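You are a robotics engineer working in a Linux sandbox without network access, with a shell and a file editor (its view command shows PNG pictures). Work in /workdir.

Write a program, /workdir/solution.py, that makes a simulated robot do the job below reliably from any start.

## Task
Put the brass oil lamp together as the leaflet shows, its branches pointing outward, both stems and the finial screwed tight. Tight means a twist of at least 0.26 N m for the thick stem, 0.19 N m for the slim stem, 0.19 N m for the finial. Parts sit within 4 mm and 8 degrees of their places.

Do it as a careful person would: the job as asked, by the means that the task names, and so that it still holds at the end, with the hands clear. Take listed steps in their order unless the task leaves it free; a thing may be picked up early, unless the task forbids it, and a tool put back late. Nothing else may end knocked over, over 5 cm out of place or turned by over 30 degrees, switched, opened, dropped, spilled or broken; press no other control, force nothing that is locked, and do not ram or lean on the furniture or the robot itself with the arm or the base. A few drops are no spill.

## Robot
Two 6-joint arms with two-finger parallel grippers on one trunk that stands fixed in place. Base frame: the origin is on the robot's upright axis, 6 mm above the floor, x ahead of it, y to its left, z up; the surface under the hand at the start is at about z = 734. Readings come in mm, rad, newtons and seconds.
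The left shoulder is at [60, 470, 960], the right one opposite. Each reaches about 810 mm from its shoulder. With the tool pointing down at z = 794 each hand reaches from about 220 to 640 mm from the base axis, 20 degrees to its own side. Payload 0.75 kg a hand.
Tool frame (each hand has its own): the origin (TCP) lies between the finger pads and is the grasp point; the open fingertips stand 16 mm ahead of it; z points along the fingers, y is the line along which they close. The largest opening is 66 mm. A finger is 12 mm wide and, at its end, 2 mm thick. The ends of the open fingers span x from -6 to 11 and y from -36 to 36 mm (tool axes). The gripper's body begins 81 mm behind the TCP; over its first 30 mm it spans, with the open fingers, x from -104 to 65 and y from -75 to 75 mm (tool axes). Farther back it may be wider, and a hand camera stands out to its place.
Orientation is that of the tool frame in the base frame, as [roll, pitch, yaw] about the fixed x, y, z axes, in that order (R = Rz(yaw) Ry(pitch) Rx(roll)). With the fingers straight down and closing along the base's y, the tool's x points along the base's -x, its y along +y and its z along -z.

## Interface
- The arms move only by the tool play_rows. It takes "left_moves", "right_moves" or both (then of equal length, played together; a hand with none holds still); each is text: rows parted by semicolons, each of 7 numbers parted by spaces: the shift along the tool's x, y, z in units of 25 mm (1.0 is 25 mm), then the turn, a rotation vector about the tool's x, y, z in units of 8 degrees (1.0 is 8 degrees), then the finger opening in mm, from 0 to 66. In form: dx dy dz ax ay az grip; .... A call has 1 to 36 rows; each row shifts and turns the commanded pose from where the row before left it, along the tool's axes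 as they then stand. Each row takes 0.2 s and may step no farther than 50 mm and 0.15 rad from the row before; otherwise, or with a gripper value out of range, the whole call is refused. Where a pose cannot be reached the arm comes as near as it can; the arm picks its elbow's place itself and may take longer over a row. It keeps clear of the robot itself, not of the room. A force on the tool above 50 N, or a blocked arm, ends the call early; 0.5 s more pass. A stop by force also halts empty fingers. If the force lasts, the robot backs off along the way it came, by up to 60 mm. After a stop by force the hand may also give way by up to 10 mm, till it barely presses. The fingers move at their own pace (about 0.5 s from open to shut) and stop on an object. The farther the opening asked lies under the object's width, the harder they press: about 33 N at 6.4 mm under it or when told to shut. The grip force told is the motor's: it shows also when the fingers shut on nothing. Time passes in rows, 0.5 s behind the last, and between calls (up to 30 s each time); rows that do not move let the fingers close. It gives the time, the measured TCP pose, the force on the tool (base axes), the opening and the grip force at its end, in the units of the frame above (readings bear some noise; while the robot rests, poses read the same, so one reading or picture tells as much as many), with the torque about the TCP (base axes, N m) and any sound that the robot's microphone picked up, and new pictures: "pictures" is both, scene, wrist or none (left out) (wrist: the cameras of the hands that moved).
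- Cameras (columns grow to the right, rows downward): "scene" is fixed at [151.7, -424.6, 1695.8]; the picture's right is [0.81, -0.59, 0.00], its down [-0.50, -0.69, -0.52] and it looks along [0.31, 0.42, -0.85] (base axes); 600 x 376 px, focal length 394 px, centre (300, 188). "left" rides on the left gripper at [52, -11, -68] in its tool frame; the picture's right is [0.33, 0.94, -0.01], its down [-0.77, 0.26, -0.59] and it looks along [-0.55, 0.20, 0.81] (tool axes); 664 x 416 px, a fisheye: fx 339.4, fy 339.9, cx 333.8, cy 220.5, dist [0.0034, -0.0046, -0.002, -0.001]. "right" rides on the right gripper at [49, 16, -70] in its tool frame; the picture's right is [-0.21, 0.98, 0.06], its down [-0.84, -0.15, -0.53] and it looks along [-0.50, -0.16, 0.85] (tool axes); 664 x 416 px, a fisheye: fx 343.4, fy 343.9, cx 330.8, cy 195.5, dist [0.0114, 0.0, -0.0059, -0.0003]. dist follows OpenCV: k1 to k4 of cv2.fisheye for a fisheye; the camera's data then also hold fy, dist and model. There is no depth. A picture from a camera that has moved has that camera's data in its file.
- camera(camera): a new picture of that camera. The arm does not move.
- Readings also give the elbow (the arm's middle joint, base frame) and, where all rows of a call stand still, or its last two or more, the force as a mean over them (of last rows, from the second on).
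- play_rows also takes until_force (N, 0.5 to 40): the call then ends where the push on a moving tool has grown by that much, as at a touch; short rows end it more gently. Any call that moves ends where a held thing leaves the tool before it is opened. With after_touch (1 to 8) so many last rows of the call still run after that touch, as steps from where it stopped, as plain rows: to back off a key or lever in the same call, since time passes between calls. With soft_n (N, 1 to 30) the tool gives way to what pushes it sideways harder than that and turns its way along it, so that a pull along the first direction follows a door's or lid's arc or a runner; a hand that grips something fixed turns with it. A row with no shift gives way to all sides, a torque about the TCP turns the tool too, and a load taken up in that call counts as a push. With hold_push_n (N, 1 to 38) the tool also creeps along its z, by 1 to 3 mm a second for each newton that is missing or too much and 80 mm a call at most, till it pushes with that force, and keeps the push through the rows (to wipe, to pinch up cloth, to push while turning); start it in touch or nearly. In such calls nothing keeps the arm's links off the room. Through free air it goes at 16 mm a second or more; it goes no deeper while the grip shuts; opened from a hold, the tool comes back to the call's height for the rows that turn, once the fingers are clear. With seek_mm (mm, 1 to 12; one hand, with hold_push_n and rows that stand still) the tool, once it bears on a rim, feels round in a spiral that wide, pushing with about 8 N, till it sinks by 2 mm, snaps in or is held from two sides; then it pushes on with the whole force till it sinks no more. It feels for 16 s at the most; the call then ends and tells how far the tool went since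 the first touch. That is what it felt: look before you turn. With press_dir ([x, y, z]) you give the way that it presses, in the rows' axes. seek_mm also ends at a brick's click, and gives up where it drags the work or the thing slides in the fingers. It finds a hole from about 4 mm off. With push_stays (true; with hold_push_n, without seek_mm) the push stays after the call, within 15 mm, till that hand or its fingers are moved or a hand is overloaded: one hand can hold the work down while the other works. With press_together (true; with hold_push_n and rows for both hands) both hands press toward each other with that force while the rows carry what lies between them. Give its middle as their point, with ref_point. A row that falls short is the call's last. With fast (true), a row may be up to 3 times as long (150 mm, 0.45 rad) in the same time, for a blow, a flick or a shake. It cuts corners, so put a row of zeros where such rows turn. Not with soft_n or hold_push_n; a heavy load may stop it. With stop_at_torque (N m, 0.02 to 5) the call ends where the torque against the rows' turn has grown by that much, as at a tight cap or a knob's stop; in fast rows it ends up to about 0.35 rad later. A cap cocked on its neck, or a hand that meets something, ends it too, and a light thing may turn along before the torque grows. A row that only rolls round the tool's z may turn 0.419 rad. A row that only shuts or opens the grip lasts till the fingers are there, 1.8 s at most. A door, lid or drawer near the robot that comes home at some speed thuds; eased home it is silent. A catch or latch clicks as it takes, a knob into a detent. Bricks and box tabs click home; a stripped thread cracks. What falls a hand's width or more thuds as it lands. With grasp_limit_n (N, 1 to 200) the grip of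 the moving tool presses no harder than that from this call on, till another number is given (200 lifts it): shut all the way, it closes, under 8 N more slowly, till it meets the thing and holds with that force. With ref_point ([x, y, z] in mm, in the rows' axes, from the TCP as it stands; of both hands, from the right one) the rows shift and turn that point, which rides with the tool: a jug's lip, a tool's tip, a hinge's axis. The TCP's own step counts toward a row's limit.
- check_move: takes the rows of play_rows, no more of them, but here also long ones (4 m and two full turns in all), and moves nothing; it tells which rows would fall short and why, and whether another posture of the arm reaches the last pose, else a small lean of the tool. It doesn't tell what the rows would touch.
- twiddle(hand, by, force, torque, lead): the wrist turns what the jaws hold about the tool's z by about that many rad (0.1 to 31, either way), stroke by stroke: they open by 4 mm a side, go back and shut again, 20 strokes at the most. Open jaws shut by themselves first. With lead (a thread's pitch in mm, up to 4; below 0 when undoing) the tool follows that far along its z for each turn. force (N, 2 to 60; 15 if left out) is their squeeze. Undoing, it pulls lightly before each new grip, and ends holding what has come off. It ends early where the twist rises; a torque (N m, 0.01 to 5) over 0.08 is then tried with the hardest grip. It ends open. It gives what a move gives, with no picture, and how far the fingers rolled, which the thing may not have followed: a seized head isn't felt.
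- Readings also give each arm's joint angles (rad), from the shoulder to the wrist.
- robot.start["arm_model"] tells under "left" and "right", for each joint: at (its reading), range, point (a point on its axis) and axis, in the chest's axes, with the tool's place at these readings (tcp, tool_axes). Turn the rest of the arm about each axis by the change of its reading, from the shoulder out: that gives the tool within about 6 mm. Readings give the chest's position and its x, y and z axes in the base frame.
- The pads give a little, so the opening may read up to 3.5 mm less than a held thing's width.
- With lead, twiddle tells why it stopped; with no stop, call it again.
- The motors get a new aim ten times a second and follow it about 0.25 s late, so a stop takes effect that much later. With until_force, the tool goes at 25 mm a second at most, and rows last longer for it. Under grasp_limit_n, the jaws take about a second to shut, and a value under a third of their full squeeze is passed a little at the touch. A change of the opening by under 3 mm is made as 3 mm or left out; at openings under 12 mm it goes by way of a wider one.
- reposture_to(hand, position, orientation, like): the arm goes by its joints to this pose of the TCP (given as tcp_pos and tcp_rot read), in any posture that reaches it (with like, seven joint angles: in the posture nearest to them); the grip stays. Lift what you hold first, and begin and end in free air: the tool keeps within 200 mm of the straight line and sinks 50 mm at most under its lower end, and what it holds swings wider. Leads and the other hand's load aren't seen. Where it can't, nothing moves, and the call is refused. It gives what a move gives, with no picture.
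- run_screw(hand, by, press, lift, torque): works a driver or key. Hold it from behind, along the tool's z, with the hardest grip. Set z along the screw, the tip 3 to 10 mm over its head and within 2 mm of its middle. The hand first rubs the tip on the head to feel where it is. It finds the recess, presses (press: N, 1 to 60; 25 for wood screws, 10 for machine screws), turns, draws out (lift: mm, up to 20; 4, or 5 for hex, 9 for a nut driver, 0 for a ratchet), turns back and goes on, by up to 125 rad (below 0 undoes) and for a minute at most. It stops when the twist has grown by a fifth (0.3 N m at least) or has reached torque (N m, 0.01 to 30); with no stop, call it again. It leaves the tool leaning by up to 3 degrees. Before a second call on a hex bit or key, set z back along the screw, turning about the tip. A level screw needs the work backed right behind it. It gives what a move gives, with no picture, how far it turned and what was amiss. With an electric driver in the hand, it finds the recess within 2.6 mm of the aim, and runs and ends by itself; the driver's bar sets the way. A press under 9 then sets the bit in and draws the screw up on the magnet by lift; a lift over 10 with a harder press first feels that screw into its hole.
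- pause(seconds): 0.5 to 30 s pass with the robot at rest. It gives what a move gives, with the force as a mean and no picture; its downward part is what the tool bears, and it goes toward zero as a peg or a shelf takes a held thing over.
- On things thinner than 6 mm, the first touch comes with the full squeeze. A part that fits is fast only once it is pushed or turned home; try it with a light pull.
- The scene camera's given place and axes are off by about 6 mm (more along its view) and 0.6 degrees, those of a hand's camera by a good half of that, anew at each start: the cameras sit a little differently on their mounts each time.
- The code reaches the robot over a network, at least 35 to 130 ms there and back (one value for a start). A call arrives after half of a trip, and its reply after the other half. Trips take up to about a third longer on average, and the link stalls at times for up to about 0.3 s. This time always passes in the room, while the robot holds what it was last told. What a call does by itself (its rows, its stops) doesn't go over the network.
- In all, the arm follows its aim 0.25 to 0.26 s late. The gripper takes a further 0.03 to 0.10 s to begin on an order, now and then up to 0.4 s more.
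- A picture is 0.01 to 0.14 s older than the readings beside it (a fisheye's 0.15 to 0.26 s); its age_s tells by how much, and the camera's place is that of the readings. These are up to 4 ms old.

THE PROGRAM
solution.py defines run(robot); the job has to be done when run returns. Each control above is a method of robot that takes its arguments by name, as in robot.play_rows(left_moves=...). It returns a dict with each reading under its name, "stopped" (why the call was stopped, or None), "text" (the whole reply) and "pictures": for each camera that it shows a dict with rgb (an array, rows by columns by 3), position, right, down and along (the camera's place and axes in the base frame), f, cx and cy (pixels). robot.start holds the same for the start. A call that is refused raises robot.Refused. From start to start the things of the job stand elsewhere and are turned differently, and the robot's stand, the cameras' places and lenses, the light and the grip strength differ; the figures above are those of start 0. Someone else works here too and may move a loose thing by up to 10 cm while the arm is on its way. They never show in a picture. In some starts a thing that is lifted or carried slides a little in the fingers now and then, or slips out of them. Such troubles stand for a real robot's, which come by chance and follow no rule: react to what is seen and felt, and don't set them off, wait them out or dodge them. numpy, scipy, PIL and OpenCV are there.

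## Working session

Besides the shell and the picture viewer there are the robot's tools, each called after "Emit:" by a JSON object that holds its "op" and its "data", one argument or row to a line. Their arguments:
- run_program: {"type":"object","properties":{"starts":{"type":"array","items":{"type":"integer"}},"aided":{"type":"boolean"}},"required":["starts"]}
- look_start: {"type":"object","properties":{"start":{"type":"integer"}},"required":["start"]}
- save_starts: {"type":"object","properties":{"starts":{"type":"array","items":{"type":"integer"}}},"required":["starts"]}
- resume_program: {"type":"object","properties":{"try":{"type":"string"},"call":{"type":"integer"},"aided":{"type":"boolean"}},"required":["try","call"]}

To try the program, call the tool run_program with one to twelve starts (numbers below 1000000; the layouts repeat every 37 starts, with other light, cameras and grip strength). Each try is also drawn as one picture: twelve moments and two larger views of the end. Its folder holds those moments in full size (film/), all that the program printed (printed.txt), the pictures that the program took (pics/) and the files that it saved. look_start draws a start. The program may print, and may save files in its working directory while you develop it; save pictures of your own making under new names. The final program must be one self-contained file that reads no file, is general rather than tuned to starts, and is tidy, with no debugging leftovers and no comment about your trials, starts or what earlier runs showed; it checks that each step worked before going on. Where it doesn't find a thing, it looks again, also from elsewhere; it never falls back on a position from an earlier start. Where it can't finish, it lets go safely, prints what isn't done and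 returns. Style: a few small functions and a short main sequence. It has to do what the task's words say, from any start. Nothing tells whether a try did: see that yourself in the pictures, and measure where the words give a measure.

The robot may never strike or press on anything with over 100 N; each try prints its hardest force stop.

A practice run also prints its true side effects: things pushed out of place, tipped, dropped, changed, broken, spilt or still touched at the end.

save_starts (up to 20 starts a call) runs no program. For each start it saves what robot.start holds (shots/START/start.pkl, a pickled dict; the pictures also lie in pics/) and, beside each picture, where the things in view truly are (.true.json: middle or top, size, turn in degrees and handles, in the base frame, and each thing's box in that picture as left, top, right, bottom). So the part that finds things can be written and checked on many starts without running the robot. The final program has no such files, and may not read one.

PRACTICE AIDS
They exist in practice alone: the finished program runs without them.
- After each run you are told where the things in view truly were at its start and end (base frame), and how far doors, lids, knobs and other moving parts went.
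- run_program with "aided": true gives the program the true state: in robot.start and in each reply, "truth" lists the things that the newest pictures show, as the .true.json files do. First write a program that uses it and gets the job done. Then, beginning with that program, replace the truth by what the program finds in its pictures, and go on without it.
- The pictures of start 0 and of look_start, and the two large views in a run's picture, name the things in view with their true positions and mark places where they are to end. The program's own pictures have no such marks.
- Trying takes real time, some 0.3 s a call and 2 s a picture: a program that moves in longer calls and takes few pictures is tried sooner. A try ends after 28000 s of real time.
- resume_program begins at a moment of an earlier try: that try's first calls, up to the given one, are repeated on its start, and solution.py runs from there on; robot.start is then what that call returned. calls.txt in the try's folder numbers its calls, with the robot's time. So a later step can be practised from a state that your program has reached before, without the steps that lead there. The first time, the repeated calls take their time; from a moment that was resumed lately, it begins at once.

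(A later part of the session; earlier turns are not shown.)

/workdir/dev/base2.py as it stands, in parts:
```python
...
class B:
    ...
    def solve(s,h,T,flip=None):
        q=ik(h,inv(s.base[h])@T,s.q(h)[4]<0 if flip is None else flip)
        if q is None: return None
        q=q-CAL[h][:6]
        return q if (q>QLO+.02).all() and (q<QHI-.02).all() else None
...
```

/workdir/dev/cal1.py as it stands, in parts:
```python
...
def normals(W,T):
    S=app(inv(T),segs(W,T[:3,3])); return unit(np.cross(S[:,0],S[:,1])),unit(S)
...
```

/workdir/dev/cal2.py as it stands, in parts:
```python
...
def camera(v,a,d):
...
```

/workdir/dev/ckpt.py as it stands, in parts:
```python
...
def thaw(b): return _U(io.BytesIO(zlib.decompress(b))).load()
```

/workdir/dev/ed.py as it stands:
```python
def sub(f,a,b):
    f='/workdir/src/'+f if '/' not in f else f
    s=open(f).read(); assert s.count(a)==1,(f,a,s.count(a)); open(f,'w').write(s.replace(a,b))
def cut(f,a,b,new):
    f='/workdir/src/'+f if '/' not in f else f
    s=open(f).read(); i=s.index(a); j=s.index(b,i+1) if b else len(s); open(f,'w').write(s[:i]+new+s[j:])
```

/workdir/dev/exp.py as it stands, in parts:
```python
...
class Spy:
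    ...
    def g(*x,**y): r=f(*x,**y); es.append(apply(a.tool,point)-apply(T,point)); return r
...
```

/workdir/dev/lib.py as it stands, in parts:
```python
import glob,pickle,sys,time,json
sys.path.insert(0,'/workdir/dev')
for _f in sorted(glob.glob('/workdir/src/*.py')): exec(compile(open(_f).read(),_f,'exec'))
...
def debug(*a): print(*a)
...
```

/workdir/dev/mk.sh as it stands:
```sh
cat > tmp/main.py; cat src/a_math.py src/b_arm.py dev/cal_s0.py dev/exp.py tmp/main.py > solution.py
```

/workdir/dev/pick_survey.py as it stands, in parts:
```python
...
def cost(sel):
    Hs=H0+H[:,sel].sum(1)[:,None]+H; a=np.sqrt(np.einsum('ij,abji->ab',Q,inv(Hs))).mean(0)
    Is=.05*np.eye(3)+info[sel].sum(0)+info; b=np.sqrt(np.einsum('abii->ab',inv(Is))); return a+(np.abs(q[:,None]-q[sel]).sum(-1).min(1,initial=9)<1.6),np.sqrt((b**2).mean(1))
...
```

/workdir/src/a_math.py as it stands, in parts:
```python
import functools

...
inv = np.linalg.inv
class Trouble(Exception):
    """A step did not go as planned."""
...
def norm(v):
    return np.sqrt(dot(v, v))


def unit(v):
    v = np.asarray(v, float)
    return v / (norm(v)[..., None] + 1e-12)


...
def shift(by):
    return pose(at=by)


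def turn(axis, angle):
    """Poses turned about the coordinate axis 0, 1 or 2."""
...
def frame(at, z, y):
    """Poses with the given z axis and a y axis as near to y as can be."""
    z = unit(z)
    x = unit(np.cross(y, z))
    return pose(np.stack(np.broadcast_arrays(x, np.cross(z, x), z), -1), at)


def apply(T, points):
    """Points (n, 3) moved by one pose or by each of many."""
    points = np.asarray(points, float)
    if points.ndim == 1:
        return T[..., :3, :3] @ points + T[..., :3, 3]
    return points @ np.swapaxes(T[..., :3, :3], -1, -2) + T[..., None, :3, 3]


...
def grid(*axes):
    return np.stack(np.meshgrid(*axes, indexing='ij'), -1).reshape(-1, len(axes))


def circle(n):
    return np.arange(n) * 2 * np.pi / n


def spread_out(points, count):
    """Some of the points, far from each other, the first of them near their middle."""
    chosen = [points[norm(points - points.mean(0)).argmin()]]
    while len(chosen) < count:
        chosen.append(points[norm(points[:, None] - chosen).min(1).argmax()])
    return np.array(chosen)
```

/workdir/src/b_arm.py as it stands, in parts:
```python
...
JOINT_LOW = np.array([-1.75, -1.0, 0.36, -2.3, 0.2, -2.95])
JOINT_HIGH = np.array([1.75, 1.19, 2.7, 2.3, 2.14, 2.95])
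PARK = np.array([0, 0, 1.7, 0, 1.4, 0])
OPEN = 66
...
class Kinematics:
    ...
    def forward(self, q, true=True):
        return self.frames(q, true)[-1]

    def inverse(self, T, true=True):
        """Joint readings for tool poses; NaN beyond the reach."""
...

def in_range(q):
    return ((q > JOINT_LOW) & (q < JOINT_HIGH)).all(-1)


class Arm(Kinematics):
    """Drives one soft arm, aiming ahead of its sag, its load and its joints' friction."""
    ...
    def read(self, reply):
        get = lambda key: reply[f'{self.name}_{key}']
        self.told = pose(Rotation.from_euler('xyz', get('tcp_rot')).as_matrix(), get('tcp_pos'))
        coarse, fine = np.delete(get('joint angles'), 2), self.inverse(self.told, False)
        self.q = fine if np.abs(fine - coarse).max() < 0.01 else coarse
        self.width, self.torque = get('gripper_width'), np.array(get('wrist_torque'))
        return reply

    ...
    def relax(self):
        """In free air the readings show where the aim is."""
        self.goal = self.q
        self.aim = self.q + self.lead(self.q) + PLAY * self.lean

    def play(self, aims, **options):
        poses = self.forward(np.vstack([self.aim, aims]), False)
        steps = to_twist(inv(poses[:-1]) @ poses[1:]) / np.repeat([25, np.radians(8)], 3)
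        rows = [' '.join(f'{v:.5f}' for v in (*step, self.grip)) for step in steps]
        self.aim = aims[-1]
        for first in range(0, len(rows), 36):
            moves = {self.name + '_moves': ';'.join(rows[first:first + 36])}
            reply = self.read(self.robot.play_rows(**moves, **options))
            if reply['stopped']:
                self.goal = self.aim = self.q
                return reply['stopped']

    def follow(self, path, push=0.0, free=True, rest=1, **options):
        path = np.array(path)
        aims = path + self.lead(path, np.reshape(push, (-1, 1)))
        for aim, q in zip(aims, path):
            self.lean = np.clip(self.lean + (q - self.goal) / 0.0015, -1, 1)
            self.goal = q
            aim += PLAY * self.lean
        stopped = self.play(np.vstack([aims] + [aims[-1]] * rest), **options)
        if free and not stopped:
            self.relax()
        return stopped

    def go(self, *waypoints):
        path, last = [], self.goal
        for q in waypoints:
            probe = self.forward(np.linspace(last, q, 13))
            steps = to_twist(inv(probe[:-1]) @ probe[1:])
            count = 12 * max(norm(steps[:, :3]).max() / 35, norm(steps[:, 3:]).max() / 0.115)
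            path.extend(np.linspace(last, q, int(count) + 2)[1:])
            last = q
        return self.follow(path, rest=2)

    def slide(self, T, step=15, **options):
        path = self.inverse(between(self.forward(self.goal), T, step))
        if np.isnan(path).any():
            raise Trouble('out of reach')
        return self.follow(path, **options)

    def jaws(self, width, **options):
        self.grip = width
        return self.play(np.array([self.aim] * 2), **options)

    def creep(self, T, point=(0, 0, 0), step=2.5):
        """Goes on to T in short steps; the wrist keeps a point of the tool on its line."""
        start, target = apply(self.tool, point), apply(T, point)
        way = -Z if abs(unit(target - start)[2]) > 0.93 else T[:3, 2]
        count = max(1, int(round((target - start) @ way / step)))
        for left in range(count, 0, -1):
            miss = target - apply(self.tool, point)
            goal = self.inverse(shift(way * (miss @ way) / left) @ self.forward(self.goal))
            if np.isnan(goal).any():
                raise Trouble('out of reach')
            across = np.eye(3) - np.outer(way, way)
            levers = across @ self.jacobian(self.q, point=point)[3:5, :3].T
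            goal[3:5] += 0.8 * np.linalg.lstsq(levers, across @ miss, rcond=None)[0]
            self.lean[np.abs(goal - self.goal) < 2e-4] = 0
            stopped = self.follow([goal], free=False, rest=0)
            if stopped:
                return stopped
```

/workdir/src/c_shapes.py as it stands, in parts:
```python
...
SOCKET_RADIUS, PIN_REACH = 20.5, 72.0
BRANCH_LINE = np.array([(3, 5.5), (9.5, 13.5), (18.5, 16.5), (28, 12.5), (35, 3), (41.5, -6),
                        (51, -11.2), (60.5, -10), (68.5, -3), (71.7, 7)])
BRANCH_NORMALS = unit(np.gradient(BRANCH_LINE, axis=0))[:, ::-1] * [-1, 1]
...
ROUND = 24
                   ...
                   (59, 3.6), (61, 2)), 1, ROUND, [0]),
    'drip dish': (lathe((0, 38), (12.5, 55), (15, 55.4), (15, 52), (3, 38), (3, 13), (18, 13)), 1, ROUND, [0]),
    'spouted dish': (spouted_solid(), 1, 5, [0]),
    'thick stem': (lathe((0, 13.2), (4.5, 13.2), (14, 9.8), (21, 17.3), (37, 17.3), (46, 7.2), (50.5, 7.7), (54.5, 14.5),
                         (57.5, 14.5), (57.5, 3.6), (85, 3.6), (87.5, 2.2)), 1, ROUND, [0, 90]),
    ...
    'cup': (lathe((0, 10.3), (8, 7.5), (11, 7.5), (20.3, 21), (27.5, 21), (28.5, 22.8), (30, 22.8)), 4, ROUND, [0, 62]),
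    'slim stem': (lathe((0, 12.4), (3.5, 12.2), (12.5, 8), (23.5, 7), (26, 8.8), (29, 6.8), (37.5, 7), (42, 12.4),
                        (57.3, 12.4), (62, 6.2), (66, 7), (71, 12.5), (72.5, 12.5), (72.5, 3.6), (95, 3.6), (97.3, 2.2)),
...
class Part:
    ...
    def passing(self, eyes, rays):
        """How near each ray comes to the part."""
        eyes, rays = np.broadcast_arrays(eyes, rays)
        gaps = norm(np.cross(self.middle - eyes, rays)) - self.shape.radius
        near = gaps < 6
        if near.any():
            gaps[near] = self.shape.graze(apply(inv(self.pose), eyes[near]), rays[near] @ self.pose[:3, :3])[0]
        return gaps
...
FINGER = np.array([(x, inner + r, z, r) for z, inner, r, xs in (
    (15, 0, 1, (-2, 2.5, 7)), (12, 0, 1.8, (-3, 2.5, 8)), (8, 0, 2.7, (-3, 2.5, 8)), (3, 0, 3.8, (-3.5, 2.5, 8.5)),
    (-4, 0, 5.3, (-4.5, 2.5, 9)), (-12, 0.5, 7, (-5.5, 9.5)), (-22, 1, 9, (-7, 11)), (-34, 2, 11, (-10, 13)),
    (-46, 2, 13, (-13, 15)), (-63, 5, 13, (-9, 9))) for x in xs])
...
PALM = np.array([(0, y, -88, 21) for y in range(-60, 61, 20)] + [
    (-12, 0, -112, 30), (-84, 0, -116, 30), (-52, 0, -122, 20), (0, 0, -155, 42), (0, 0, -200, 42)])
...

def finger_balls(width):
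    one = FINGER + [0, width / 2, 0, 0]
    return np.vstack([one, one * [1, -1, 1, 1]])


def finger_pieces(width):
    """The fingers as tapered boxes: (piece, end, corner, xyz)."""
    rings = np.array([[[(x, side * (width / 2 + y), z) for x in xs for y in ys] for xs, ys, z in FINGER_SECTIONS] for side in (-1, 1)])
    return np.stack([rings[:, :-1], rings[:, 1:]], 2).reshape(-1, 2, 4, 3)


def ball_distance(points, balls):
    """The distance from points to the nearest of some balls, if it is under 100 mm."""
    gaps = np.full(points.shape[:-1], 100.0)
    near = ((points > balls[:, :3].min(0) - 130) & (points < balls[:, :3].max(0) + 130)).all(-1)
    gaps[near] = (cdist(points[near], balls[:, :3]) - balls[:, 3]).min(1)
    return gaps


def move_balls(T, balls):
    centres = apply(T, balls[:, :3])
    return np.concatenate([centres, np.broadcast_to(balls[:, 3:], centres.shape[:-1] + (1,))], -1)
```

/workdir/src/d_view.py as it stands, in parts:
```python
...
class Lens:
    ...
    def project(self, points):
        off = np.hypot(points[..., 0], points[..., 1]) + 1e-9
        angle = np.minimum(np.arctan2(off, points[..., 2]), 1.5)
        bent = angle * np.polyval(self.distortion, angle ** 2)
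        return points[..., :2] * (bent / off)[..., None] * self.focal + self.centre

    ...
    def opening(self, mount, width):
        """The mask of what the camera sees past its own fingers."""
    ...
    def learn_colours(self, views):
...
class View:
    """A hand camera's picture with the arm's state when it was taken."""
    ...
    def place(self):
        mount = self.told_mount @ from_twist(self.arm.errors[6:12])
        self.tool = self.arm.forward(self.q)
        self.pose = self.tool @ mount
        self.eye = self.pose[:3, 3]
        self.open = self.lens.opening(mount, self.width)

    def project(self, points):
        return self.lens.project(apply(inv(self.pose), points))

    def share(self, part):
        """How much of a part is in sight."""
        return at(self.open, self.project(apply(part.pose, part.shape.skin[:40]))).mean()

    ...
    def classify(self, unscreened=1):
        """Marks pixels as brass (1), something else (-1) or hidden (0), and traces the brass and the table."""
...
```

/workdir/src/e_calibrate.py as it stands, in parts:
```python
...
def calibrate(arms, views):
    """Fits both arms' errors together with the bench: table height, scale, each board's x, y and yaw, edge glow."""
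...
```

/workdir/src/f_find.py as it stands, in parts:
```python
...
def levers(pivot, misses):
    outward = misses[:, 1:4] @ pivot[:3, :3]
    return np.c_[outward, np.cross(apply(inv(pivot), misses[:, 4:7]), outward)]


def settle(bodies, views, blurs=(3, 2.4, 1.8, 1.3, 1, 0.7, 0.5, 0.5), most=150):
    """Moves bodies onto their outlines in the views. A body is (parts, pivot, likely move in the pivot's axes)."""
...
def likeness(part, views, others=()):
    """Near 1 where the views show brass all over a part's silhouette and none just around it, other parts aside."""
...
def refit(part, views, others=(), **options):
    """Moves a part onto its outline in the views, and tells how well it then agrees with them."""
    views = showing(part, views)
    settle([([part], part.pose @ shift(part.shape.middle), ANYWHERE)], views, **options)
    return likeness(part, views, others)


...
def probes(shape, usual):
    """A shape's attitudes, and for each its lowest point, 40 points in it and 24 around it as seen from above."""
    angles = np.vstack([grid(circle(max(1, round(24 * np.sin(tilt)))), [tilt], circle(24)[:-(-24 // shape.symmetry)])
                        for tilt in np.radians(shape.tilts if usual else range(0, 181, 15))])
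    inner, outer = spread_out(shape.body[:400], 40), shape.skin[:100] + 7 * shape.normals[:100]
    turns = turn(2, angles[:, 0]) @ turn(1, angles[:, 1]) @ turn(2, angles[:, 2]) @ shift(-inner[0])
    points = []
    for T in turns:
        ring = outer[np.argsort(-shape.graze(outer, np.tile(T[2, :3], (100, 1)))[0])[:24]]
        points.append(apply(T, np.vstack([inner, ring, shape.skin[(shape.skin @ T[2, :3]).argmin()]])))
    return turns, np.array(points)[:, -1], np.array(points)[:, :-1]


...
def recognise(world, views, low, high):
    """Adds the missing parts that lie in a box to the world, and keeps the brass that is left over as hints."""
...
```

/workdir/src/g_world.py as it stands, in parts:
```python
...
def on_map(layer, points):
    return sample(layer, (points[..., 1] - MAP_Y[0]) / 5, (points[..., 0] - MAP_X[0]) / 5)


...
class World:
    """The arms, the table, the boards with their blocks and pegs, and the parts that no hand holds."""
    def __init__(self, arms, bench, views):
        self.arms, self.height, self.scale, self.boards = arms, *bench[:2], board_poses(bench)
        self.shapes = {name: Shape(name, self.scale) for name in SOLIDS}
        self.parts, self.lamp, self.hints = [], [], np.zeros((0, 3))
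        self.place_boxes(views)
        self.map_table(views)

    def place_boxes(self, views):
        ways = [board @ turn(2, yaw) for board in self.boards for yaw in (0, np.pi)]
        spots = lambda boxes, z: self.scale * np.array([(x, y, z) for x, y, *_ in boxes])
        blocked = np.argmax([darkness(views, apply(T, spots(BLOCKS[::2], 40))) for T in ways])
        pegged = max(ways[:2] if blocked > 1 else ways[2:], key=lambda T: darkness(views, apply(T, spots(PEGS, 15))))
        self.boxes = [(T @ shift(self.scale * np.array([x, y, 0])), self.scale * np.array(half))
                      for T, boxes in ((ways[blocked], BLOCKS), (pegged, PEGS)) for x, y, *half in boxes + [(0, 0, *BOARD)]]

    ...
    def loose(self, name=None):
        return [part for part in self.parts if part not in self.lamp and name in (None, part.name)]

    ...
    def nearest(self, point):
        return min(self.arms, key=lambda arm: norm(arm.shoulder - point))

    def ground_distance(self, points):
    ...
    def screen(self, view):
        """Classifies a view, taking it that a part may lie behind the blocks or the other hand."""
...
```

```bash
cd /workdir && cat > src/h_motion.py <<'E'
# ---------------------------------------------------------------- moving clear of things

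UPPER_ARM = np.array([(0, 0, 0, 90)] + [(0, 0, z, 46) for z in range(100, 300, 60)])
FOREARM = np.array([(0, 0, 0, 52)] + [(0, 0, z, 30) for z in range(60, 261, 40)])
JOINT_LEVERS = np.array([500, 450, 300, 150, 150, 60])


def arm_balls(arm, q, width):
    """The arm's balls, its fingers' last: (..., ball, 4)."""
    frames = arm.frames(q)
    palm = np.vstack([[*apply(arm.mount, -10 * Z), 17], PALM])
    return np.concatenate([move_balls(frames[1], UPPER_ARM), move_balls(frames[2], FOREARM),
                           move_balls(frames[5], palm), move_balls(frames[5], finger_balls(width))], -2)


def laden_balls(arm, q):
    balls = arm_balls(arm, q, arm.width)
    if arm.held:
        return np.concatenate([balls, move_balls(arm.forward(q) @ arm.held.pose, arm.held.shape.balls)], -2)
    return balls


def gaps_around(world, balls, others):
    """Each of an arm's balls' distance to the world and to other balls; below 0 where the hand meets its own arm."""
    limbs, palm = np.split(balls, len(UPPER_ARM) + len(FOREARM) + np.array([0, len(PALM) - 1]), -2)[:2]
    limbs, palm = limbs[..., None, :], palm[..., None, :, :]
    folded = (norm((limbs - palm)[..., :3]) < (limbs + palm)[..., 3] + 3).any((-1, -2))
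    gaps = np.minimum(world.distance(balls[..., :3]), ball_distance(balls[..., :3], others)) - balls[..., 3]
    return np.where(folded[..., None], -20, gaps)


def clearance(world, arm, q, aloof=0):
    """The room around the arm and its load; to be near the table counts as tight."""
    other, balls = world.other(arm), laden_balls(arm, q)
    gaps = gaps_around(world, balls, laden_balls(other, other.q) + [0, 0, 0, aloof])
    return np.minimum(gaps, (balls[..., 2] - balls[..., 3] - world.height) / 3).min(-1)


def way_is_free(world, arm, corners):
    path = np.vstack([np.linspace(a, b, int(np.abs(b - a) @ JOINT_LEVERS / 25) + 2) for a, b in zip(corners, corners[1:])])
    gaps, gone = clearance(world, arm, path), np.r_[0, np.cumsum(np.abs(np.diff(path, axis=0)) @ JOINT_LEVERS)]
    needed = np.minimum(gaps[0] + 0.08 * gone, gaps[-1] + 0.08 * (gone[-1] - gone)) - 2
    return (gaps > np.minimum(needed, 25)).all()


def route(world, arm, goal):
    """Joint poses through which the arm gets to a goal without touching anything, or None."""
    ends, chance = np.array([arm.goal, goal]), np.random.default_rng(0)
    for k in range(120):
        detour = ends - [0, min(0.07 * k, 0.45), 0, 0, 0, 0]
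        if k > 6:
            detour = detour + chance.random((2, 6)) * (detour[::-1] - detour) + chance.normal(0, 0.15 + k / 200, (2, 6))
        corners = [*np.clip(detour, JOINT_LOW, JOINT_HIGH)[:2 * k], goal]
        if way_is_free(world, arm, [arm.goal, *corners]):
            return corners


def travel(world, arm, goal):
    corners = route(world, arm, goal)
    if corners is None:
        raise Trouble('there is no free way')
    arm.go(*corners)


def park(world, arm):
    if np.abs(arm.q - PARK).max() > 0.15:
        travel(world, arm, PARK)


def stand_off(world, arm, T, way, least=20):
    """The nearest pose on a line from T at which the hand has room."""
    poses = shift(np.arange(0, 160, 10)[:, None] * way) @ T
    q = arm.inverse(poses)
    count = max(1, np.cumprod(in_range(q, 0.015)).sum())
    room = np.minimum(clearance(world, arm, np.nan_to_num(q[:count])), 15) + np.minimum(np.arange(count) * 10, least)
    return poses[room.argmax()]


def retreat(world, arm, way):
    arm.slide(stand_off(world, arm, arm.forward(arm.goal), way), 10)


def snap(world, arm):
    view = arm.picture()
    world.screen(view)
    keep_view(world, view)  # DEV
    return view


def hindrance(world, arm, eyes, points, focus):
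    """For each eye, the share of the points that it sees through or against anything but the parts in focus."""
    rays, other = unit(points - eyes[:, None]), world.other(arm)
    along = np.linspace(points, eyes[:, None], 16)[1:]
    hidden = np.minimum(ball_distance(along, arm_balls(other, other.q, other.width)), world.ground_distance(along)).min(0) < 0
    for part in set(world.parts) - set(focus):
        hidden |= part.passing(eyes[:, None], rays) < 0
    return hidden.mean(1)


def look(world, arm, points, focus=(), taken=(), slopes=(45, 60, 80), distances=(160, 210, 280)):
    """A view of some points from a side that the views taken so far lack."""
    middle = points.mean(0)
    bearing, slope, distance = grid(circle(18), np.radians(slopes), distances).T
    sights = turn(2, bearing) @ turn(1, slope + np.pi / 2)
    eyes = middle - distance[:, None] * sights[:, :3, 2]
    costs = distance / 100 + 4 * hindrance(world, arm, eyes, points, focus)
    costs = costs + sum(4 * (sights[:, :3, 2] @ unit(middle - view.eye)) ** 4 for view in taken)
    q = arm.inverse((shift(eyes) @ sights)[:, None] @ turn(2, circle(16)) @ turn(0, -0.3) @ inv(arm.mount))
    costs = (costs[:, None] + np.abs(q - arm.q) @ JOINT_LEVERS / 700)[in_range(q)]
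    q = q[in_range(q)][np.argsort(costs)[:600]]
    for goal in q[clearance(world, arm, q, 20) > 18][:40:4]:
        corners = route(world, arm, goal)
        if corners:
            arm.go(*corners)
            return snap(world, arm)
    raise Trouble('there is no place to look from')


def look_around(world, arm, points, count, focus=(), taken=(), **options):
    views = list(taken)
    for _ in range(count):
        views.append(look(world, arm, points, focus, views, **options))
    return views
E
cat > src/i_plan.py <<'E'
# ---------------------------------------------------------------- choosing grasps and places

# Where a round part is gripped: height, radius, and how far ahead of the TCP that lies.
GRIPS = {'foot': (50, 3.6, 4), 'drip dish': (13, 13, 10), 'spouted dish': (13.5, 13, 10), 'hub': (15, 28.2, 6),
         'thick stem': (30, 17.3, 6), 'slim stem': (50, 12.4, 6), 'finial': (10, 12.4, 9.5), 'cup': (25, 21.5, 7)}
# The part that carries each part, the seats on it, and how far the part sinks onto them.
SEATS = {'drip dish': ('foot', [shift(34 * Z)], 27), 'thick stem': ('foot', [shift(52 * Z)], 9),
         'hub': ('thick stem', [shift(57.5 * Z)], 30), 'slim stem': ('thick stem', [shift(80.5 * Z)], 7),
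         'branch': ('hub', turn(2, circle(4)) @ shift([SOCKET_RADIUS, 0, 23]), 22),
         'cup': ('branch', [shift([PIN_REACH, 0, 10.5])], 8.5),
         'spouted dish': ('slim stem', [shift(72.5 * Z)], 25), 'finial': ('slim stem', [shift(90.5 * Z)], 7)}
TIGHT = {'thick stem': 0.26, 'slim stem': 0.19, 'finial': 0.19}
ROLL_RANGE = 2.4

Grasp = collections.namedtuple('Grasp', 'pose width opening')


class Seat(collections.namedtuple('Seat', 'carrier local depth')):
    @property
    def pose(self):
        return self.carrier.pose @ self.local


def free_seats(world, name):
    carrier, places, depth = SEATS[name]
    seats = [Seat(part, pose(T[:3, :3], world.scale * T[:3, 3]), world.scale * depth)
             for part in world.lamp if part.name == carrier for T in places]
    return [seat for seat in seats if all(norm((part.pose - seat.pose)[:3, 3]) > 14 for part in world.lamp if part.name == name)]


def branch_grips(scale):
    """Grips on a branch's flat faces and on its narrow ones: pose, width, depth and cost."""
    places = [(point, normal, 7, 9.5) for point, normal in zip(BRANCH_LINE[2:9], BRANCH_NORMALS[2:9])]
    for (x, z), (nx, nz), thickness, breadth in places + [((23.5, 15), (0.4, 0.9), 7, 9.5), ((0, -11), (1, 0), 8, 8)]:
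        point = scale * np.array([x, 0, z])
        for flip in -1, 1:
            for angle in circle(24):
                yield frame(point, -Z, flip * Y) @ turn(1, angle), thickness, 7, 0
            for side, lean in grid([-1, 1], np.radians([0, -20, 20, -40, 40])):
                yield frame(point, side * Y, [flip * nx, 0, flip * nz]) @ turn(1, lean), breadth, 11.5, abs(lean)


@functools.cache
def grasps(shape):
    """All grasps of a shape, with poses (spin, grasp, 4, 4) in its frame, and their costs."""
    if shape.name == 'branch':
        grips = list(branch_grips(shape.scale))
    else:
        height, radius, depth = GRIPS[shape.name]
        grips = [(shift(shape.scale * height * Z) @ turn(1, np.pi + lean), 2 * radius, depth, abs(lean))
                 for lean in np.radians(sorted(range(-90, 91, 10), key=abs))]
    poses, widths, depths, costs = (np.array(column * 2) for column in zip(*grips))
    spare, aside = np.repeat([18, 10], len(grips)), 0 if shape.name in TIGHT else 2
    poses = poses @ shift(-aside * X - depths[:, None] * Z)
    spins = circle(shape.symmetry if shape.symmetry < 5 else ROUND)
    widths = shape.scale * widths
    return Grasp(turn(2, spins)[:, None] @ poses, widths, np.minimum(widths + spare, OPEN)), costs + 6 / spare


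def strain(q):
    return np.exp(-np.minimum(q - JOINT_LOW, JOINT_HIGH - q) / 0.12).sum(-1)


def access(world, arm, tools, openings, squeeze_by=0):
    """The cost of reaching each pose along the open fingers and of leaving it upward; infinite where that can't be."""
    ways = [tools @ shift(-back * Z) for back in (0, 12, 30, 60)] + [shift(up * Z) @ tools for up in (25, 55)]
    q, other = arm.inverse(np.array(ways)), world.other(arm)
    fine = (in_range(q) & (np.abs(q - q[0]).max(-1) < 0.9)).all(0)
    costs = np.where(fine, strain(q).max(0), np.inf)
    others = laden_balls(other, other.q) if other.held else arm_balls(other, PARK, OPEN)
    for step in q:
        fine = np.isfinite(costs)
        gaps = gaps_around(world, arm_balls(arm, step[fine], np.broadcast_to(openings, fine.shape)[fine]), others)
        costs[fine] += np.where(gaps.min(-1) > 1 - squeeze_by, 0.15 * np.exp(-gaps / 3).sum(-1), np.inf)
    return costs


def pick_options(world, arm, part, squeeze_by):
    """The grasps by which an arm can take a part, each at its best spin: their numbers, spins and costs, best first."""
    grasp, costs = grasps(part.shape)
    costs = costs + access(world, arm, part.pose @ grasp.pose, grasp.opening, squeeze_by)
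    costs = costs + world.doubt * world.chance.random(costs.shape)
    numbers = np.argsort(costs.min(0))[:np.isfinite(costs.min(0)).sum()]
    return numbers, costs.argmin(0)[numbers], costs.min(0)[numbers]


def seat_options(world, arm, shape, holds, openings):
    """The free seats, the tool's poses (seat, spin, hold) that put a held part on them, and their costs."""
    seats = free_seats(world, shape.name)
    spins = turn(2, circle(1 if shape.symmetry == 1 else ROUND))
    tools = np.array([seat.pose for seat in seats])[:, None, None] @ spins[:, None] @ holds
    costs = access(world, arm, tools, openings) + 3 * (1 + tools[..., 2, 2]) + norm(holds[:, :2, 3]) / 15
    if shape.name in TIGHT:
        roll = arm.inverse(tools)[..., 5] * arm.signs[5]
        costs = np.where((tools[..., 2, 2] < -0.99) & (roll > -ROLL_RANGE), costs + 3 * roll, np.inf)
    return seats, tools, costs


def seat_costs(world, arm, shape, numbers):
    grasp = grasps(shape)[0]
    return seat_options(world, arm, shape, grasp.pose[0, numbers], grasp.opening[numbers])[2].min((0, 1))


def one_grasp(shape, number, spin=0):
    grasp = grasps(shape)[0]
    return Grasp(grasp.pose[spin, number], grasp.width[number], grasp.opening[number])


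def plan_direct(world, part, options):
    """The arm and grasp that take a part straight to its seat, or None."""
    found = [(np.inf, None)]
    for arm, (numbers, spins, costs) in options.items():
        costs = costs + seat_costs(world, arm, part.shape, numbers)
        found.append((costs.min(), (arm, one_grasp(part.shape, numbers[costs.argmin()], spins[costs.argmin()]))))
    return cheapest(found)


def hand_gap(giver, given, taker, taken):
    """How near two hands on one part come to each other, on their ways to it and from it too."""
    def swept(arm, grasp):
        hand = move_balls(inv(arm.tool), arm_balls(arm, arm.q, grasp.opening))[len(UPPER_ARM) + len(FOREARM):]
        return move_balls(grasp.pose @ shift([0 * Z, -35 * Z]), hand).reshape(-1, 4)
    balls = swept(taker, taken)
    return (ball_distance(balls[:, :3], swept(giver, given)) - 1.3 * balls[:, 3]).min()


def meeting_pose(world, giver, given, taker, taken):
    """A pose of the giver's tool, low over the table, at which the other hand can take the part, or None."""
    spots = grid(np.arange(330, 640, 100), np.arange(-210, 211, 70), world.height + np.array([110, 170, 260]))
    spots = spots[(world.distance(spots) > 80) & (on_map(world.inland, spots) > 90)]
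    bearing, slope, roll = grid(circle(12), np.radians([100, 120, 140, 160]), circle(18)).T
    tools = (shift(spots)[:, None] @ turn(2, bearing) @ turn(1, slope) @ turn(2, roll)).reshape(-1, 4, 4)
    tools = tools[in_range(giver.inverse(tools), -0.1)]
    q = [arm.inverse(T[:, None] @ shift([0 * Z, -60 * Z])) for arm, T in ((giver, tools), (taker, tools @ inv(given.pose) @ taken.pose))]
    fine = np.flatnonzero((in_range(q[0]) & in_range(q[1])).all(1) & (np.ptp(q, axis=2).max((0, 2)) < 0.9))
    fine = fine[np.argsort((strain(q[0][fine]) + strain(q[1][fine])).sum(1) + tools[fine, 2, 3] / 150)[:1500]]
    for chunk in np.array_split(fine, len(fine) // 50 + 1):
        balls = [arm_balls(arm, path[chunk], OPEN) for arm, path in zip((giver, taker), q)]
        roomy = np.min([world.distance(b[..., :3]) - b[..., 3] for b in balls], (0, 2, 3)) > 30
        if roomy.any():
            return tools[chunk[roomy.argmax()]]


def plan_handover(world, part, options):
    """The arm and grasp that pick a part, the pose at which it passes it on and the other hand's grasp, or None."""
    for giver, (numbers, spins, costs) in sorted(options.items(), key=lambda item: item[1][2][0]):
        taker, own_costs = world.other(giver), grasps(part.shape)[1]
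        final = own_costs + seat_costs(world, taker, part.shape, slice(None))
        pairs = []
        for a, b in grid(range(min(len(numbers), 60)), np.argsort(final)[:min(np.isfinite(final).sum(), 10)]):
            given, taken = one_grasp(part.shape, numbers[a], spins[a]), one_grasp(part.shape, b)
            gap = hand_gap(giver, given, taker, taken)
            pairs += [(costs[a] + final[b] + 8 / gap, given, taken)] if gap > 3 else []
        for _, given, taken in sorted(pairs, key=lambda pair: pair[0])[:60:5]:
            meeting = meeting_pose(world, giver, given, taker, taken)
            if meeting is not None:
                return giver, given, meeting, taken


def attitudes(shape):
    """The ways to set a part down, with its lowest point at height 0, and their costs."""
    if shape.name == 'branch':
        turns = [(turn(0, side * np.pi / 2), 0) for side in (-1, 1)]
    else:
        tilts = [(np.radians(tilt), 20) for tilt in shape.tilts[1:]] + [(0.2, 2)] * (shape.name == 'finial')
        turns = [(pose(), 0)] + [(turn(1, side * tilt), cost) for tilt, cost in tilts for side in (-1, 1)]
    return [(shift([*-apply(T, shape.middle)[:2], -apply(T, shape.skin)[:, 2].min()]) @ T, cost) for T, cost in turns]


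def free_spots(world, part):
    """Level spots with room for a part, handy for the arm nearest to the lamp, and their costs, best first."""
    spots = grid(np.arange(270, 700, 30), np.arange(-660, 661, 30), world.height + world.scale * np.array([0, BOARD[2]]))
    reach = norm((part.shape.skin - part.shape.middle)[:, :2]).max() + 12
    level = np.abs(world.ground_distance(spots[:, None] + apply(turn(2, circle(16)), reach * X))).max(1) < 0.5
    things = [(other.middle, other.shape.radius + 70 * (other in world.lamp)) for other in world.parts if other is not part]
    things += [(T[:3, 3], norm(half[:2])) for T, half in world.boxes if half[0] < 50]
    room = np.min([norm((spots - middle)[:, :2]) - radius for middle, radius in things], 0) - reach
    fine = level & (room > 0) & (on_map(world.inland, spots) > reach + 60)
    spots, shoulder = spots[fine], world.nearest(world.lamp[0].middle if world.lamp else part.middle).shoulder
    awkward = np.maximum(np.abs(norm((spots - shoulder)[:, :2]) - 410) - 90, 0) / 20
    costs = awkward + 30 / (room[fine] + 10) + norm(spots - part.middle) / 300
    return spots[np.argsort(costs)], np.sort(costs)


def plan_set_down(world, part, options):
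    """The arm, grasp and tool pose that put a part down in a better place or attitude, or None."""
    grasp, found = grasps(part.shape)[0], [(np.inf, None)]
    for arm, (numbers, spins, costs) in options.items():
        numbers, costs = numbers[:12], costs[:12]
        for attitude, extra in attitudes(part.shape):
            for spot, spot_cost in list(zip(*free_spots(world, part)))[:60]:
                if costs[0] + extra + spot_cost + 1 > min(cost for cost, _ in found):
                    break
                rests = shift(spot) @ turn(2, circle(16)) @ attitude
                tools = rests[:, None] @ grasp.pose[0, numbers]
                facing = rests[:, :2, 2] @ unit((spot - arm.shoulder)[:2]) * (extra > 10)
                total = access(world, arm, tools, grasp.opening[numbers]) + costs + extra + spot_cost + 3 * facing[:, None]
                yaw, k = np.unravel_index(total.argmin(), total.shape)
                found.append((total.min(), (arm, one_grasp(part.shape, numbers[k], spins[k]), tools[yaw, k])))
    return cheapest(found)


def lamp_spot(world, foot):
    """Where the foot should stand: one arm can screw there, the other is near, and it can slide there."""
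    spots = grid(np.arange(290, 600, 8), np.arange(-260, 261, 8), [world.height + 6])
    ring = apply(turn(2, circle(24)), (foot.shape.radius + 4) * X)
    way = np.linspace([*foot.middle[:2], world.height + 6], spots, 7)[1:, :, None] + ring
    near, far = np.sort([norm((spots - arm.shoulder)[:, :2]) for arm in world.arms], 0)
    crowding = sum(np.maximum(170 - norm(spots - part.middle), 0) for part in world.loose() if part is not foot)
    costs = (np.maximum(near - 505, 0) / 4 + far / 30 + crowding / 40 + norm(spots - foot.middle) / 200
             + (6 - world.distance(way, [foot])).max(2).sum(0) / 3 + np.maximum(foot.shape.radius + 15 - on_map(world.inland, spots), 0))
    return spots[costs.argmin()]
E
python3 - <<'E'
import sys; sys.path.insert(0,'/workdir/dev')
from ed import *
sub('a_math.py','import functools','import collections\nimport functools')
sub('a_math.py','def spread_out','''def cheapest(found):
    return min(found, key=lambda pair: pair[0])[1]


def spread_out''')
cut('c_shapes.py','def finger_balls','def finger_pieces','''def finger_balls(width):
    one = FINGER + np.multiply.outer(width, [[0, 0.5, 0, 0]])
    return np.concatenate([one, one * [1, -1, 1, 1]], -2)


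''')
cut('c_shapes.py','def move_balls',None,'''def move_balls(T, balls):
    centres = apply(T, balls[..., :3])
    return np.concatenate([centres, np.broadcast_to(balls[..., 3:], centres.shape[:-1] + (1,))], -1)
''')
sub('b_arm.py','''def in_range(q):
    return ((q > JOINT_LOW) & (q < JOINT_HIGH)).all(-1)''','''def in_range(q, slack=0):
    return ((q > JOINT_LOW - slack) & (q < JOINT_HIGH + slack)).all(-1)''')
sub('f_find.py','range(0, 181, 15)',"range(0, 91 if shape.name == 'hub' else 181, 15)")
sub('g_world.py','        self.place_boxes(views)\n','        self.chance, self.doubt = np.random.default_rng(0), 0\n        self.place_boxes(views)\n')
E
cat > dev/plan.py <<'E'
import sys; sys.path.insert(0,'dev')
from lib import *
cv2.setNumThreads(1)
ORDER=['drip dish','thick stem','hub','slim stem']+['branch']*4+['cup']*4+['spouted dish','finial']
for i in map(int,sys.argv[1:]):
    W=thaw(open(f'tmp/world_{i}.pkl','rb').read()); W.chance,W.doubt=np.random.default_rng(0),0; t=time.time()
    foot=W.loose('foot')[0]; s=lamp_spot(W,foot); out=[f'{i}: {foot.middle[:2].round()}>{s[:2]} d={[int(norm((s-a.shoulder)[:2])) for a in W.arms]}']
    foot.pose=shift([*s[:2],W.height]); W.lamp.append(foot)
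    for name in ORDER:
        log=''
        for step in range(4):
            done=plan=None
            for sq in (0,3):
              for part in W.loose(name):
                if part.shape.symmetry>1 and abs(part.pose[2,2])>.997: part.pose=shift(part.middle)@frame(0*X,Z,part.pose[:3,1])@shift(-part.shape.middle)
                op={a:o for a in W.arms if len((o:=pick_options(W,a,part,sq))[0])}
                el=lambda g,T=None:'%.0f'%np.degrees(np.arccos(-(part.pose@g.pose if T is None else T)[2,2]))
                if plan:=plan_direct(W,part,op): log+='D'+plan[0].name[0]+el(plan[1]); done=True
                elif name=='branch' and (plan:=plan_handover(W,part,op)): log+='H'+plan[0].name[0]+el(plan[1])+'@%.0f/%.0f'%(plan[1].pose[0,3],plan[3].pose[0,3]); done=True
                elif plan:=plan_set_down(W,part,op): log+='S'+plan[0].name[0]+el(plan[1])+'/'+el(0,plan[2])+' '; part.pose=plan[2]@inv(plan[1].pose); part.pose=shift(part.pose[:3,3]) if part.pose[2,2]>.97 else part.pose
                if plan: log+='!'*(sq>0); break
              if plan: break
            if not plan: log+='NONE' if W.loose(name) else '-'; break
            if done: break
        if not W.loose(name): part=Part(W.shapes[name],pose()); W.parts.append(part)
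        part.pose=free_seats(W,name)[0].pose@turn(2,i*.3*(name=='hub')); W.lamp.append(part); out.append(name[:2]+':'+log)
    print(' | '.join(out),'%.0fs'%(time.time()-t),flush=True)
E
export OMP_NUM_THREADS=1 OPENBLAS_NUM_THREADS=1; timeout 500 python3 dev/plan.py 0 1
```

```text
0: [488.  21.]>[370.  76.] d=[501, 627] | dr:Dl0 | th:Sl51/40 Dl0 | hu:Dl0 | sl:Sl40/50 Dl0 | br:Dr23 | br:Hr19@73/17 | br:Dr3 | br:Hr4@71/17 | cu:Dr10 | cu:Dr0 | cu:Dr10 | cu:Dr0 | sp:Dl0 | fi:Sl52/39 Dl0 6s
1: [561. -13.]>[378. -84.] d=[638, 500] | dr:Dl20 | th:Sl49/40 Sr30/30 Dr0 | hu:Dl20 | sl:Sl30/60 Sr30/30 Dr0 | br:Dr7 | br:Dr4 | br:Dr3 | br:Dr7 | cu:Dr0 | cu:Dr0 | cu:Dr0 | cu:Dr0 | sp:Dl30 | fi:NONE 13s
```

```bash
cd /workdir && python3 - <<'E'
import sys; sys.path.insert(0,'/workdir/dev')
from ed import *
cut('i_plan.py','def free_spots','def lamp_spot','''def free_spots(world, arm, part):
    """Level spots with room for a part, handy for an arm and for the one nearest to the lamp, with their costs."""
    spots = grid(np.arange(270, 700, 30), np.arange(-660, 661, 30), world.height + world.scale * np.array([0, BOARD[2]]))
    reach = norm((part.shape.skin - part.shape.middle)[:, :2]).max() + 12
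    level = np.abs(world.ground_distance(spots[:, None] + apply(turn(2, circle(16)), reach * X))).max(1) < 0.5
    things = [(other.middle, other.shape.radius + 50 * (other in world.lamp)) for other in world.parts if other is not part]
    things += [(T[:3, 3], norm(half[:2])) for T, half in world.boxes if half[0] < 50]
    room = np.min([norm((spots - middle)[:, :2]) - radius for middle, radius in things], 0) - reach
    fine = level & (room > 0) & (on_map(world.inland, spots) > reach + 50)
    spots = spots[fine]
    own, builder = (norm((spots - either.shoulder)[:, :2]) for either in (arm, world.nearest(world.lamp[0].middle)))
    awkward = np.maximum(np.abs(builder - 420) - 110, 0) + np.maximum(own - 620, 0)
    costs = awkward / 20 + 30 / (room[fine] + 10) + norm(spots - part.middle) / 300
    return [(spots[k], costs[k]) for k in np.argsort(costs)[:80]]


def best_rest(world, arm, part, holds, openings, costs):
    """The least cost of setting a part down, with the number of the hold and the tool's pose for it."""
    best, spots = (np.inf, None, None), free_spots(world, arm, part)
    for attitude, extra in attitudes(part.shape):
        for spot, spot_cost in spots:
            if np.min(costs) + extra + spot_cost + 2 < best[0]:
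                rests = shift(spot) @ turn(2, circle(16)) @ attitude
                tools = rests[:, None] @ holds
                facing = rests[:, :2, 2] @ unit((spot - arm.shoulder)[:2]) * (extra > 10)
                total = access(world, arm, tools, openings) + costs + extra + spot_cost + 3 * facing[:, None]
                yaw, k = np.unravel_index(total.argmin(), total.shape)
                best = min(best, (total.min(), k, tools[yaw, k]), key=lambda found: found[0])
    return best


def plan_set_down(world, part, options):
    """The arm, grasp and tool pose that put a part down in a better place or attitude, or None."""
    grasp, found = grasps(part.shape)[0], [(np.inf, None)]
    for arm, (numbers, spins, costs) in options.items():
        cost, k, tool = best_rest(world, arm, part, grasp.pose[0, numbers[:12]], grasp.opening[numbers[:12]], costs[:12])
        if k is not None:
            found.append((cost, (arm, one_grasp(part.shape, numbers[k], spins[k]), tool)))
    return cheapest(found)


''')
sub('b_arm.py',"                return reply['stopped']\n","                raise Trouble(reply['stopped'])\n")
sub('b_arm.py','''        stopped = self.play(np.vstack([aims] + [aims[-1]] * rest), **options)
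        if free and not stopped:
            self.relax()
        return stopped
''','''        self.play(np.vstack([aims] + [aims[-1]] * rest), **options)
        if free:
            self.relax()
''')
sub('b_arm.py','        return self.follow(path, rest=2)','        self.follow(path)')
sub('b_arm.py','        return self.follow(path, **options)','        self.follow(path, **options)')
sub('b_arm.py','        return self.play(np.array([self.aim] * 2), **options)','''        self.play(np.array([self.aim] * 2), **options)

    def picture(self):
        self.read(self.robot.pause(seconds=0.5))
        return View(self, self.robot.camera(camera=self.name)['pictures'][self.name])''')
sub('b_arm.py','''            stopped = self.follow([goal], free=False, rest=0)
            if stopped:
                return stopped
''','''            self.follow([goal], free=False, rest=0)
        debug('   creep', count, apply(self.tool, point) - target)  # DEV
''')
sub('b_arm.py','np.linalg.lstsq(levers, across @ miss, rcond=None)[0]','np.linalg.solve(levers.T @ levers + 1000 * np.eye(2), levers.T @ miss)')
E
cat > src/j_watch.py <<'E'
# ---------------------------------------------------------------- keeping track of the parts

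# Joint poses from which a hand's camera sees its half of the table from many sides.
SURVEY = np.array([
    (0.4, -0.1, 2.2, 0.1, 1.1, 0.0), (0.6, -0.3, 2.3, -0.3, 0.9, 0.8), (0.9, 0.8, 0.7, 0.2, 1.7, 1.0),
    (1.0, 0.9, 0.7, -0.5, 1.2, 2.7), (-0.4, 0.6, 1.2, 0.7, 1.3, 2.4), (-0.1, 0.8, 0.9, 0.7, 1.8, 1.7),
    (0.1, 0.7, 1.1, 0.9, 1.8, 0.3), (-0.5, 0.6, 1.1, 0.2, 1.7, -2.7), (0.3, 0.8, 1.0, -0.7, 1.8, -1.9),
    (0.6, 0.8, 0.9, -0.9, 1.6, -2.7), (0.8, 0.6, 1.0, -0.4, 1.1, -2.5), (0.5, 0.5, 1.4, 0.0, 0.7, -2.2),
    (0.4, 0.0, 2.1, 0.3, 0.9, -1.5), (-0.1, -0.1, 2.2, -0.5, 0.6, -1.5)])
IN_HAND = np.array([3, 1.5, 3, 0.03, 0.1, 0.04])
ON_TABLE = np.array([5, 5, 2, 0.006, 0.006, 0.15])
ON_SEAT = np.array([0.5, 0.5, 1, 0.02, 0.02, 0.06])
SEEN = 0.45


def survey(robot):
    """Looks over the table with both hands, calibrates the arms on it and finds the parts."""
    arms, views = [Arm(name, robot) for name in ('left', 'right')], []
    for arm in arms:
        arm.go(PARK)
    for arm in arms:
        for q in SURVEY:
            arm.go(q)
            views.append(arm.picture())
        arm.go(PARK)
        arm.lens.learn_colours(views[-len(SURVEY):])
    for view in views:
        view.classify()
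    bench, matched = calibrate(arms, views)
    debug('bench', bench, matched)  # DEV
    if matched < 0.2:
        raise Trouble('the boards were not found')
    for view in views:
        view.place()
    world = World(arms, bench, views)
    for view in views:
        world.screen(view)
        keep_view(world, view)  # DEV
    recognise(world, views, [200, -720], [800, 720])
    return world


def skin_of(*parts):
    return np.vstack([apply(part.pose, part.shape.balls[:12, :3]) for part in parts])


def forget_gone(world, views):
    """Drops the loose parts that the views show not to be in their place."""
    for part in world.loose():
        near = [view for view in views if view.share(part) > 0.7 and norm(view.eye - part.middle) < 300]
        if len(near) > 1 and likeness(part, near, world.parts) < 0.2 and refit(part, near, world.parts) < 0.35:
            debug('  gone', part)  # DEV
            world.parts.remove(part)


def comb(world, spot):
    """Looks at a spot from all sides and brings the world up to date around it."""
    arm = world.nearest(spot)
    park(world, world.other(arm))
    points = [*spot[:2], world.height + 30] + apply(turn(2, circle(8)), 40 * X)
    views = look_around(world, arm, points, 6, world.loose(), distances=(210, 280))
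    forget_gone(world, views)
    recognise(world, views, spot[:2] - 170, spot[:2] + 170)


def search(world, name):
    """Looks for a missing part: where one was lost, where stray brass showed, and then all over the table."""
    spots, hints = world.lost[::-1], world.hints
    while len(hints) and len(spots) < 5:
        spots.append(hints[::4][(cdist(hints[::4], hints) < 30).sum(1).argmax()])
        hints = hints[norm(hints - spots[-1]) > 110]
    world.lost = []
    for spot in *spots, *grid([380, 580], [0, -230, 230, -460, 460], [world.height]):
        if not world.loose(name):
            comb(world, spot)
    if not world.loose(name):
        raise Trouble(f'no {name} is to be seen')


def confirm(world, part, views):
    """Fits a loose part to close views, and forgets it if they don't all show it."""
    score = refit(part, views, world.parts)
    if part.name == 'branch':
        twin = Part(part.shape, part.pose @ shift(world.scale * np.array([73, 0, 5])) @ turn(1, np.pi))
        twin_score = refit(twin, views, set(world.parts) - {part})
        score, part.pose = (twin_score, twin.pose) if twin_score > score else (score, part.pose)
    elif part.pose[2, 2] > 0.997:
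        part.pose = frame(part.middle, Z, part.pose[:3, 1]) @ shift(-part.shape.middle)
    debug('  confirm', part, round(score, 2), round(likeness(part, views[-1:], world.parts), 2))  # DEV
    if score < SEEN or likeness(part, views[-1:], world.parts) < -0.1:
        world.parts.remove(part)
        world.lost.append(part.middle)
        raise Trouble(f'the {part.name} is not where it was')


def examine(world, arm, part):
    views = look_around(world, arm, skin_of(part), 2, [part])
    confirm(world, part, views)
    return views


def spot_lamp(world, views, parts, reach, yaws):
    """Shifts and turns lamp parts to where the views show the most brass on them."""
    points = np.vstack([apply(part.pose, part.shape.skin[:40] - part.shape.normals[:40]) for part in parts])
    steps, axis = grid(*[np.arange(-reach, reach + 1, 5)] * 2, [0], yaws), shift(world.lamp[0].middle)
    moves = shift(steps[:, :3]) @ axis @ turn(2, steps[:, 3]) @ inv(axis)
    move = moves[sum(at(view.marks, view.project(apply(moves, points))).sum(1) for view in views).argmax()]
    for part in parts:
        part.pose = move @ part.pose


def watch(world, arm, point, count, taken=()):
    """Views from the side of a place on the lamp."""
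    points = point + grid([-8, 8], [-8, 8], [0, 25])
    focus = [part for part in world.lamp if norm((part.middle - point)[:2]) < 45]
    return look_around(world, arm, points, count, focus, taken, slopes=(12, 24, 36), distances=(170, 215, 280))


def measure(world, views, carrier, *bodies):
    """Fits the lamp to views, and with it the part that carries the next one and further bodies."""
    lamp = (world.lamp, world.lamp[0].pose, ON_TABLE)
    settle([lamp, *bodies], views, blurs=(4, 3, 2.4, 1.8, 1.3), most=60)
    if carrier.symmetry < ROUND:
        pass
E
echo
```

```text
(no output)
```

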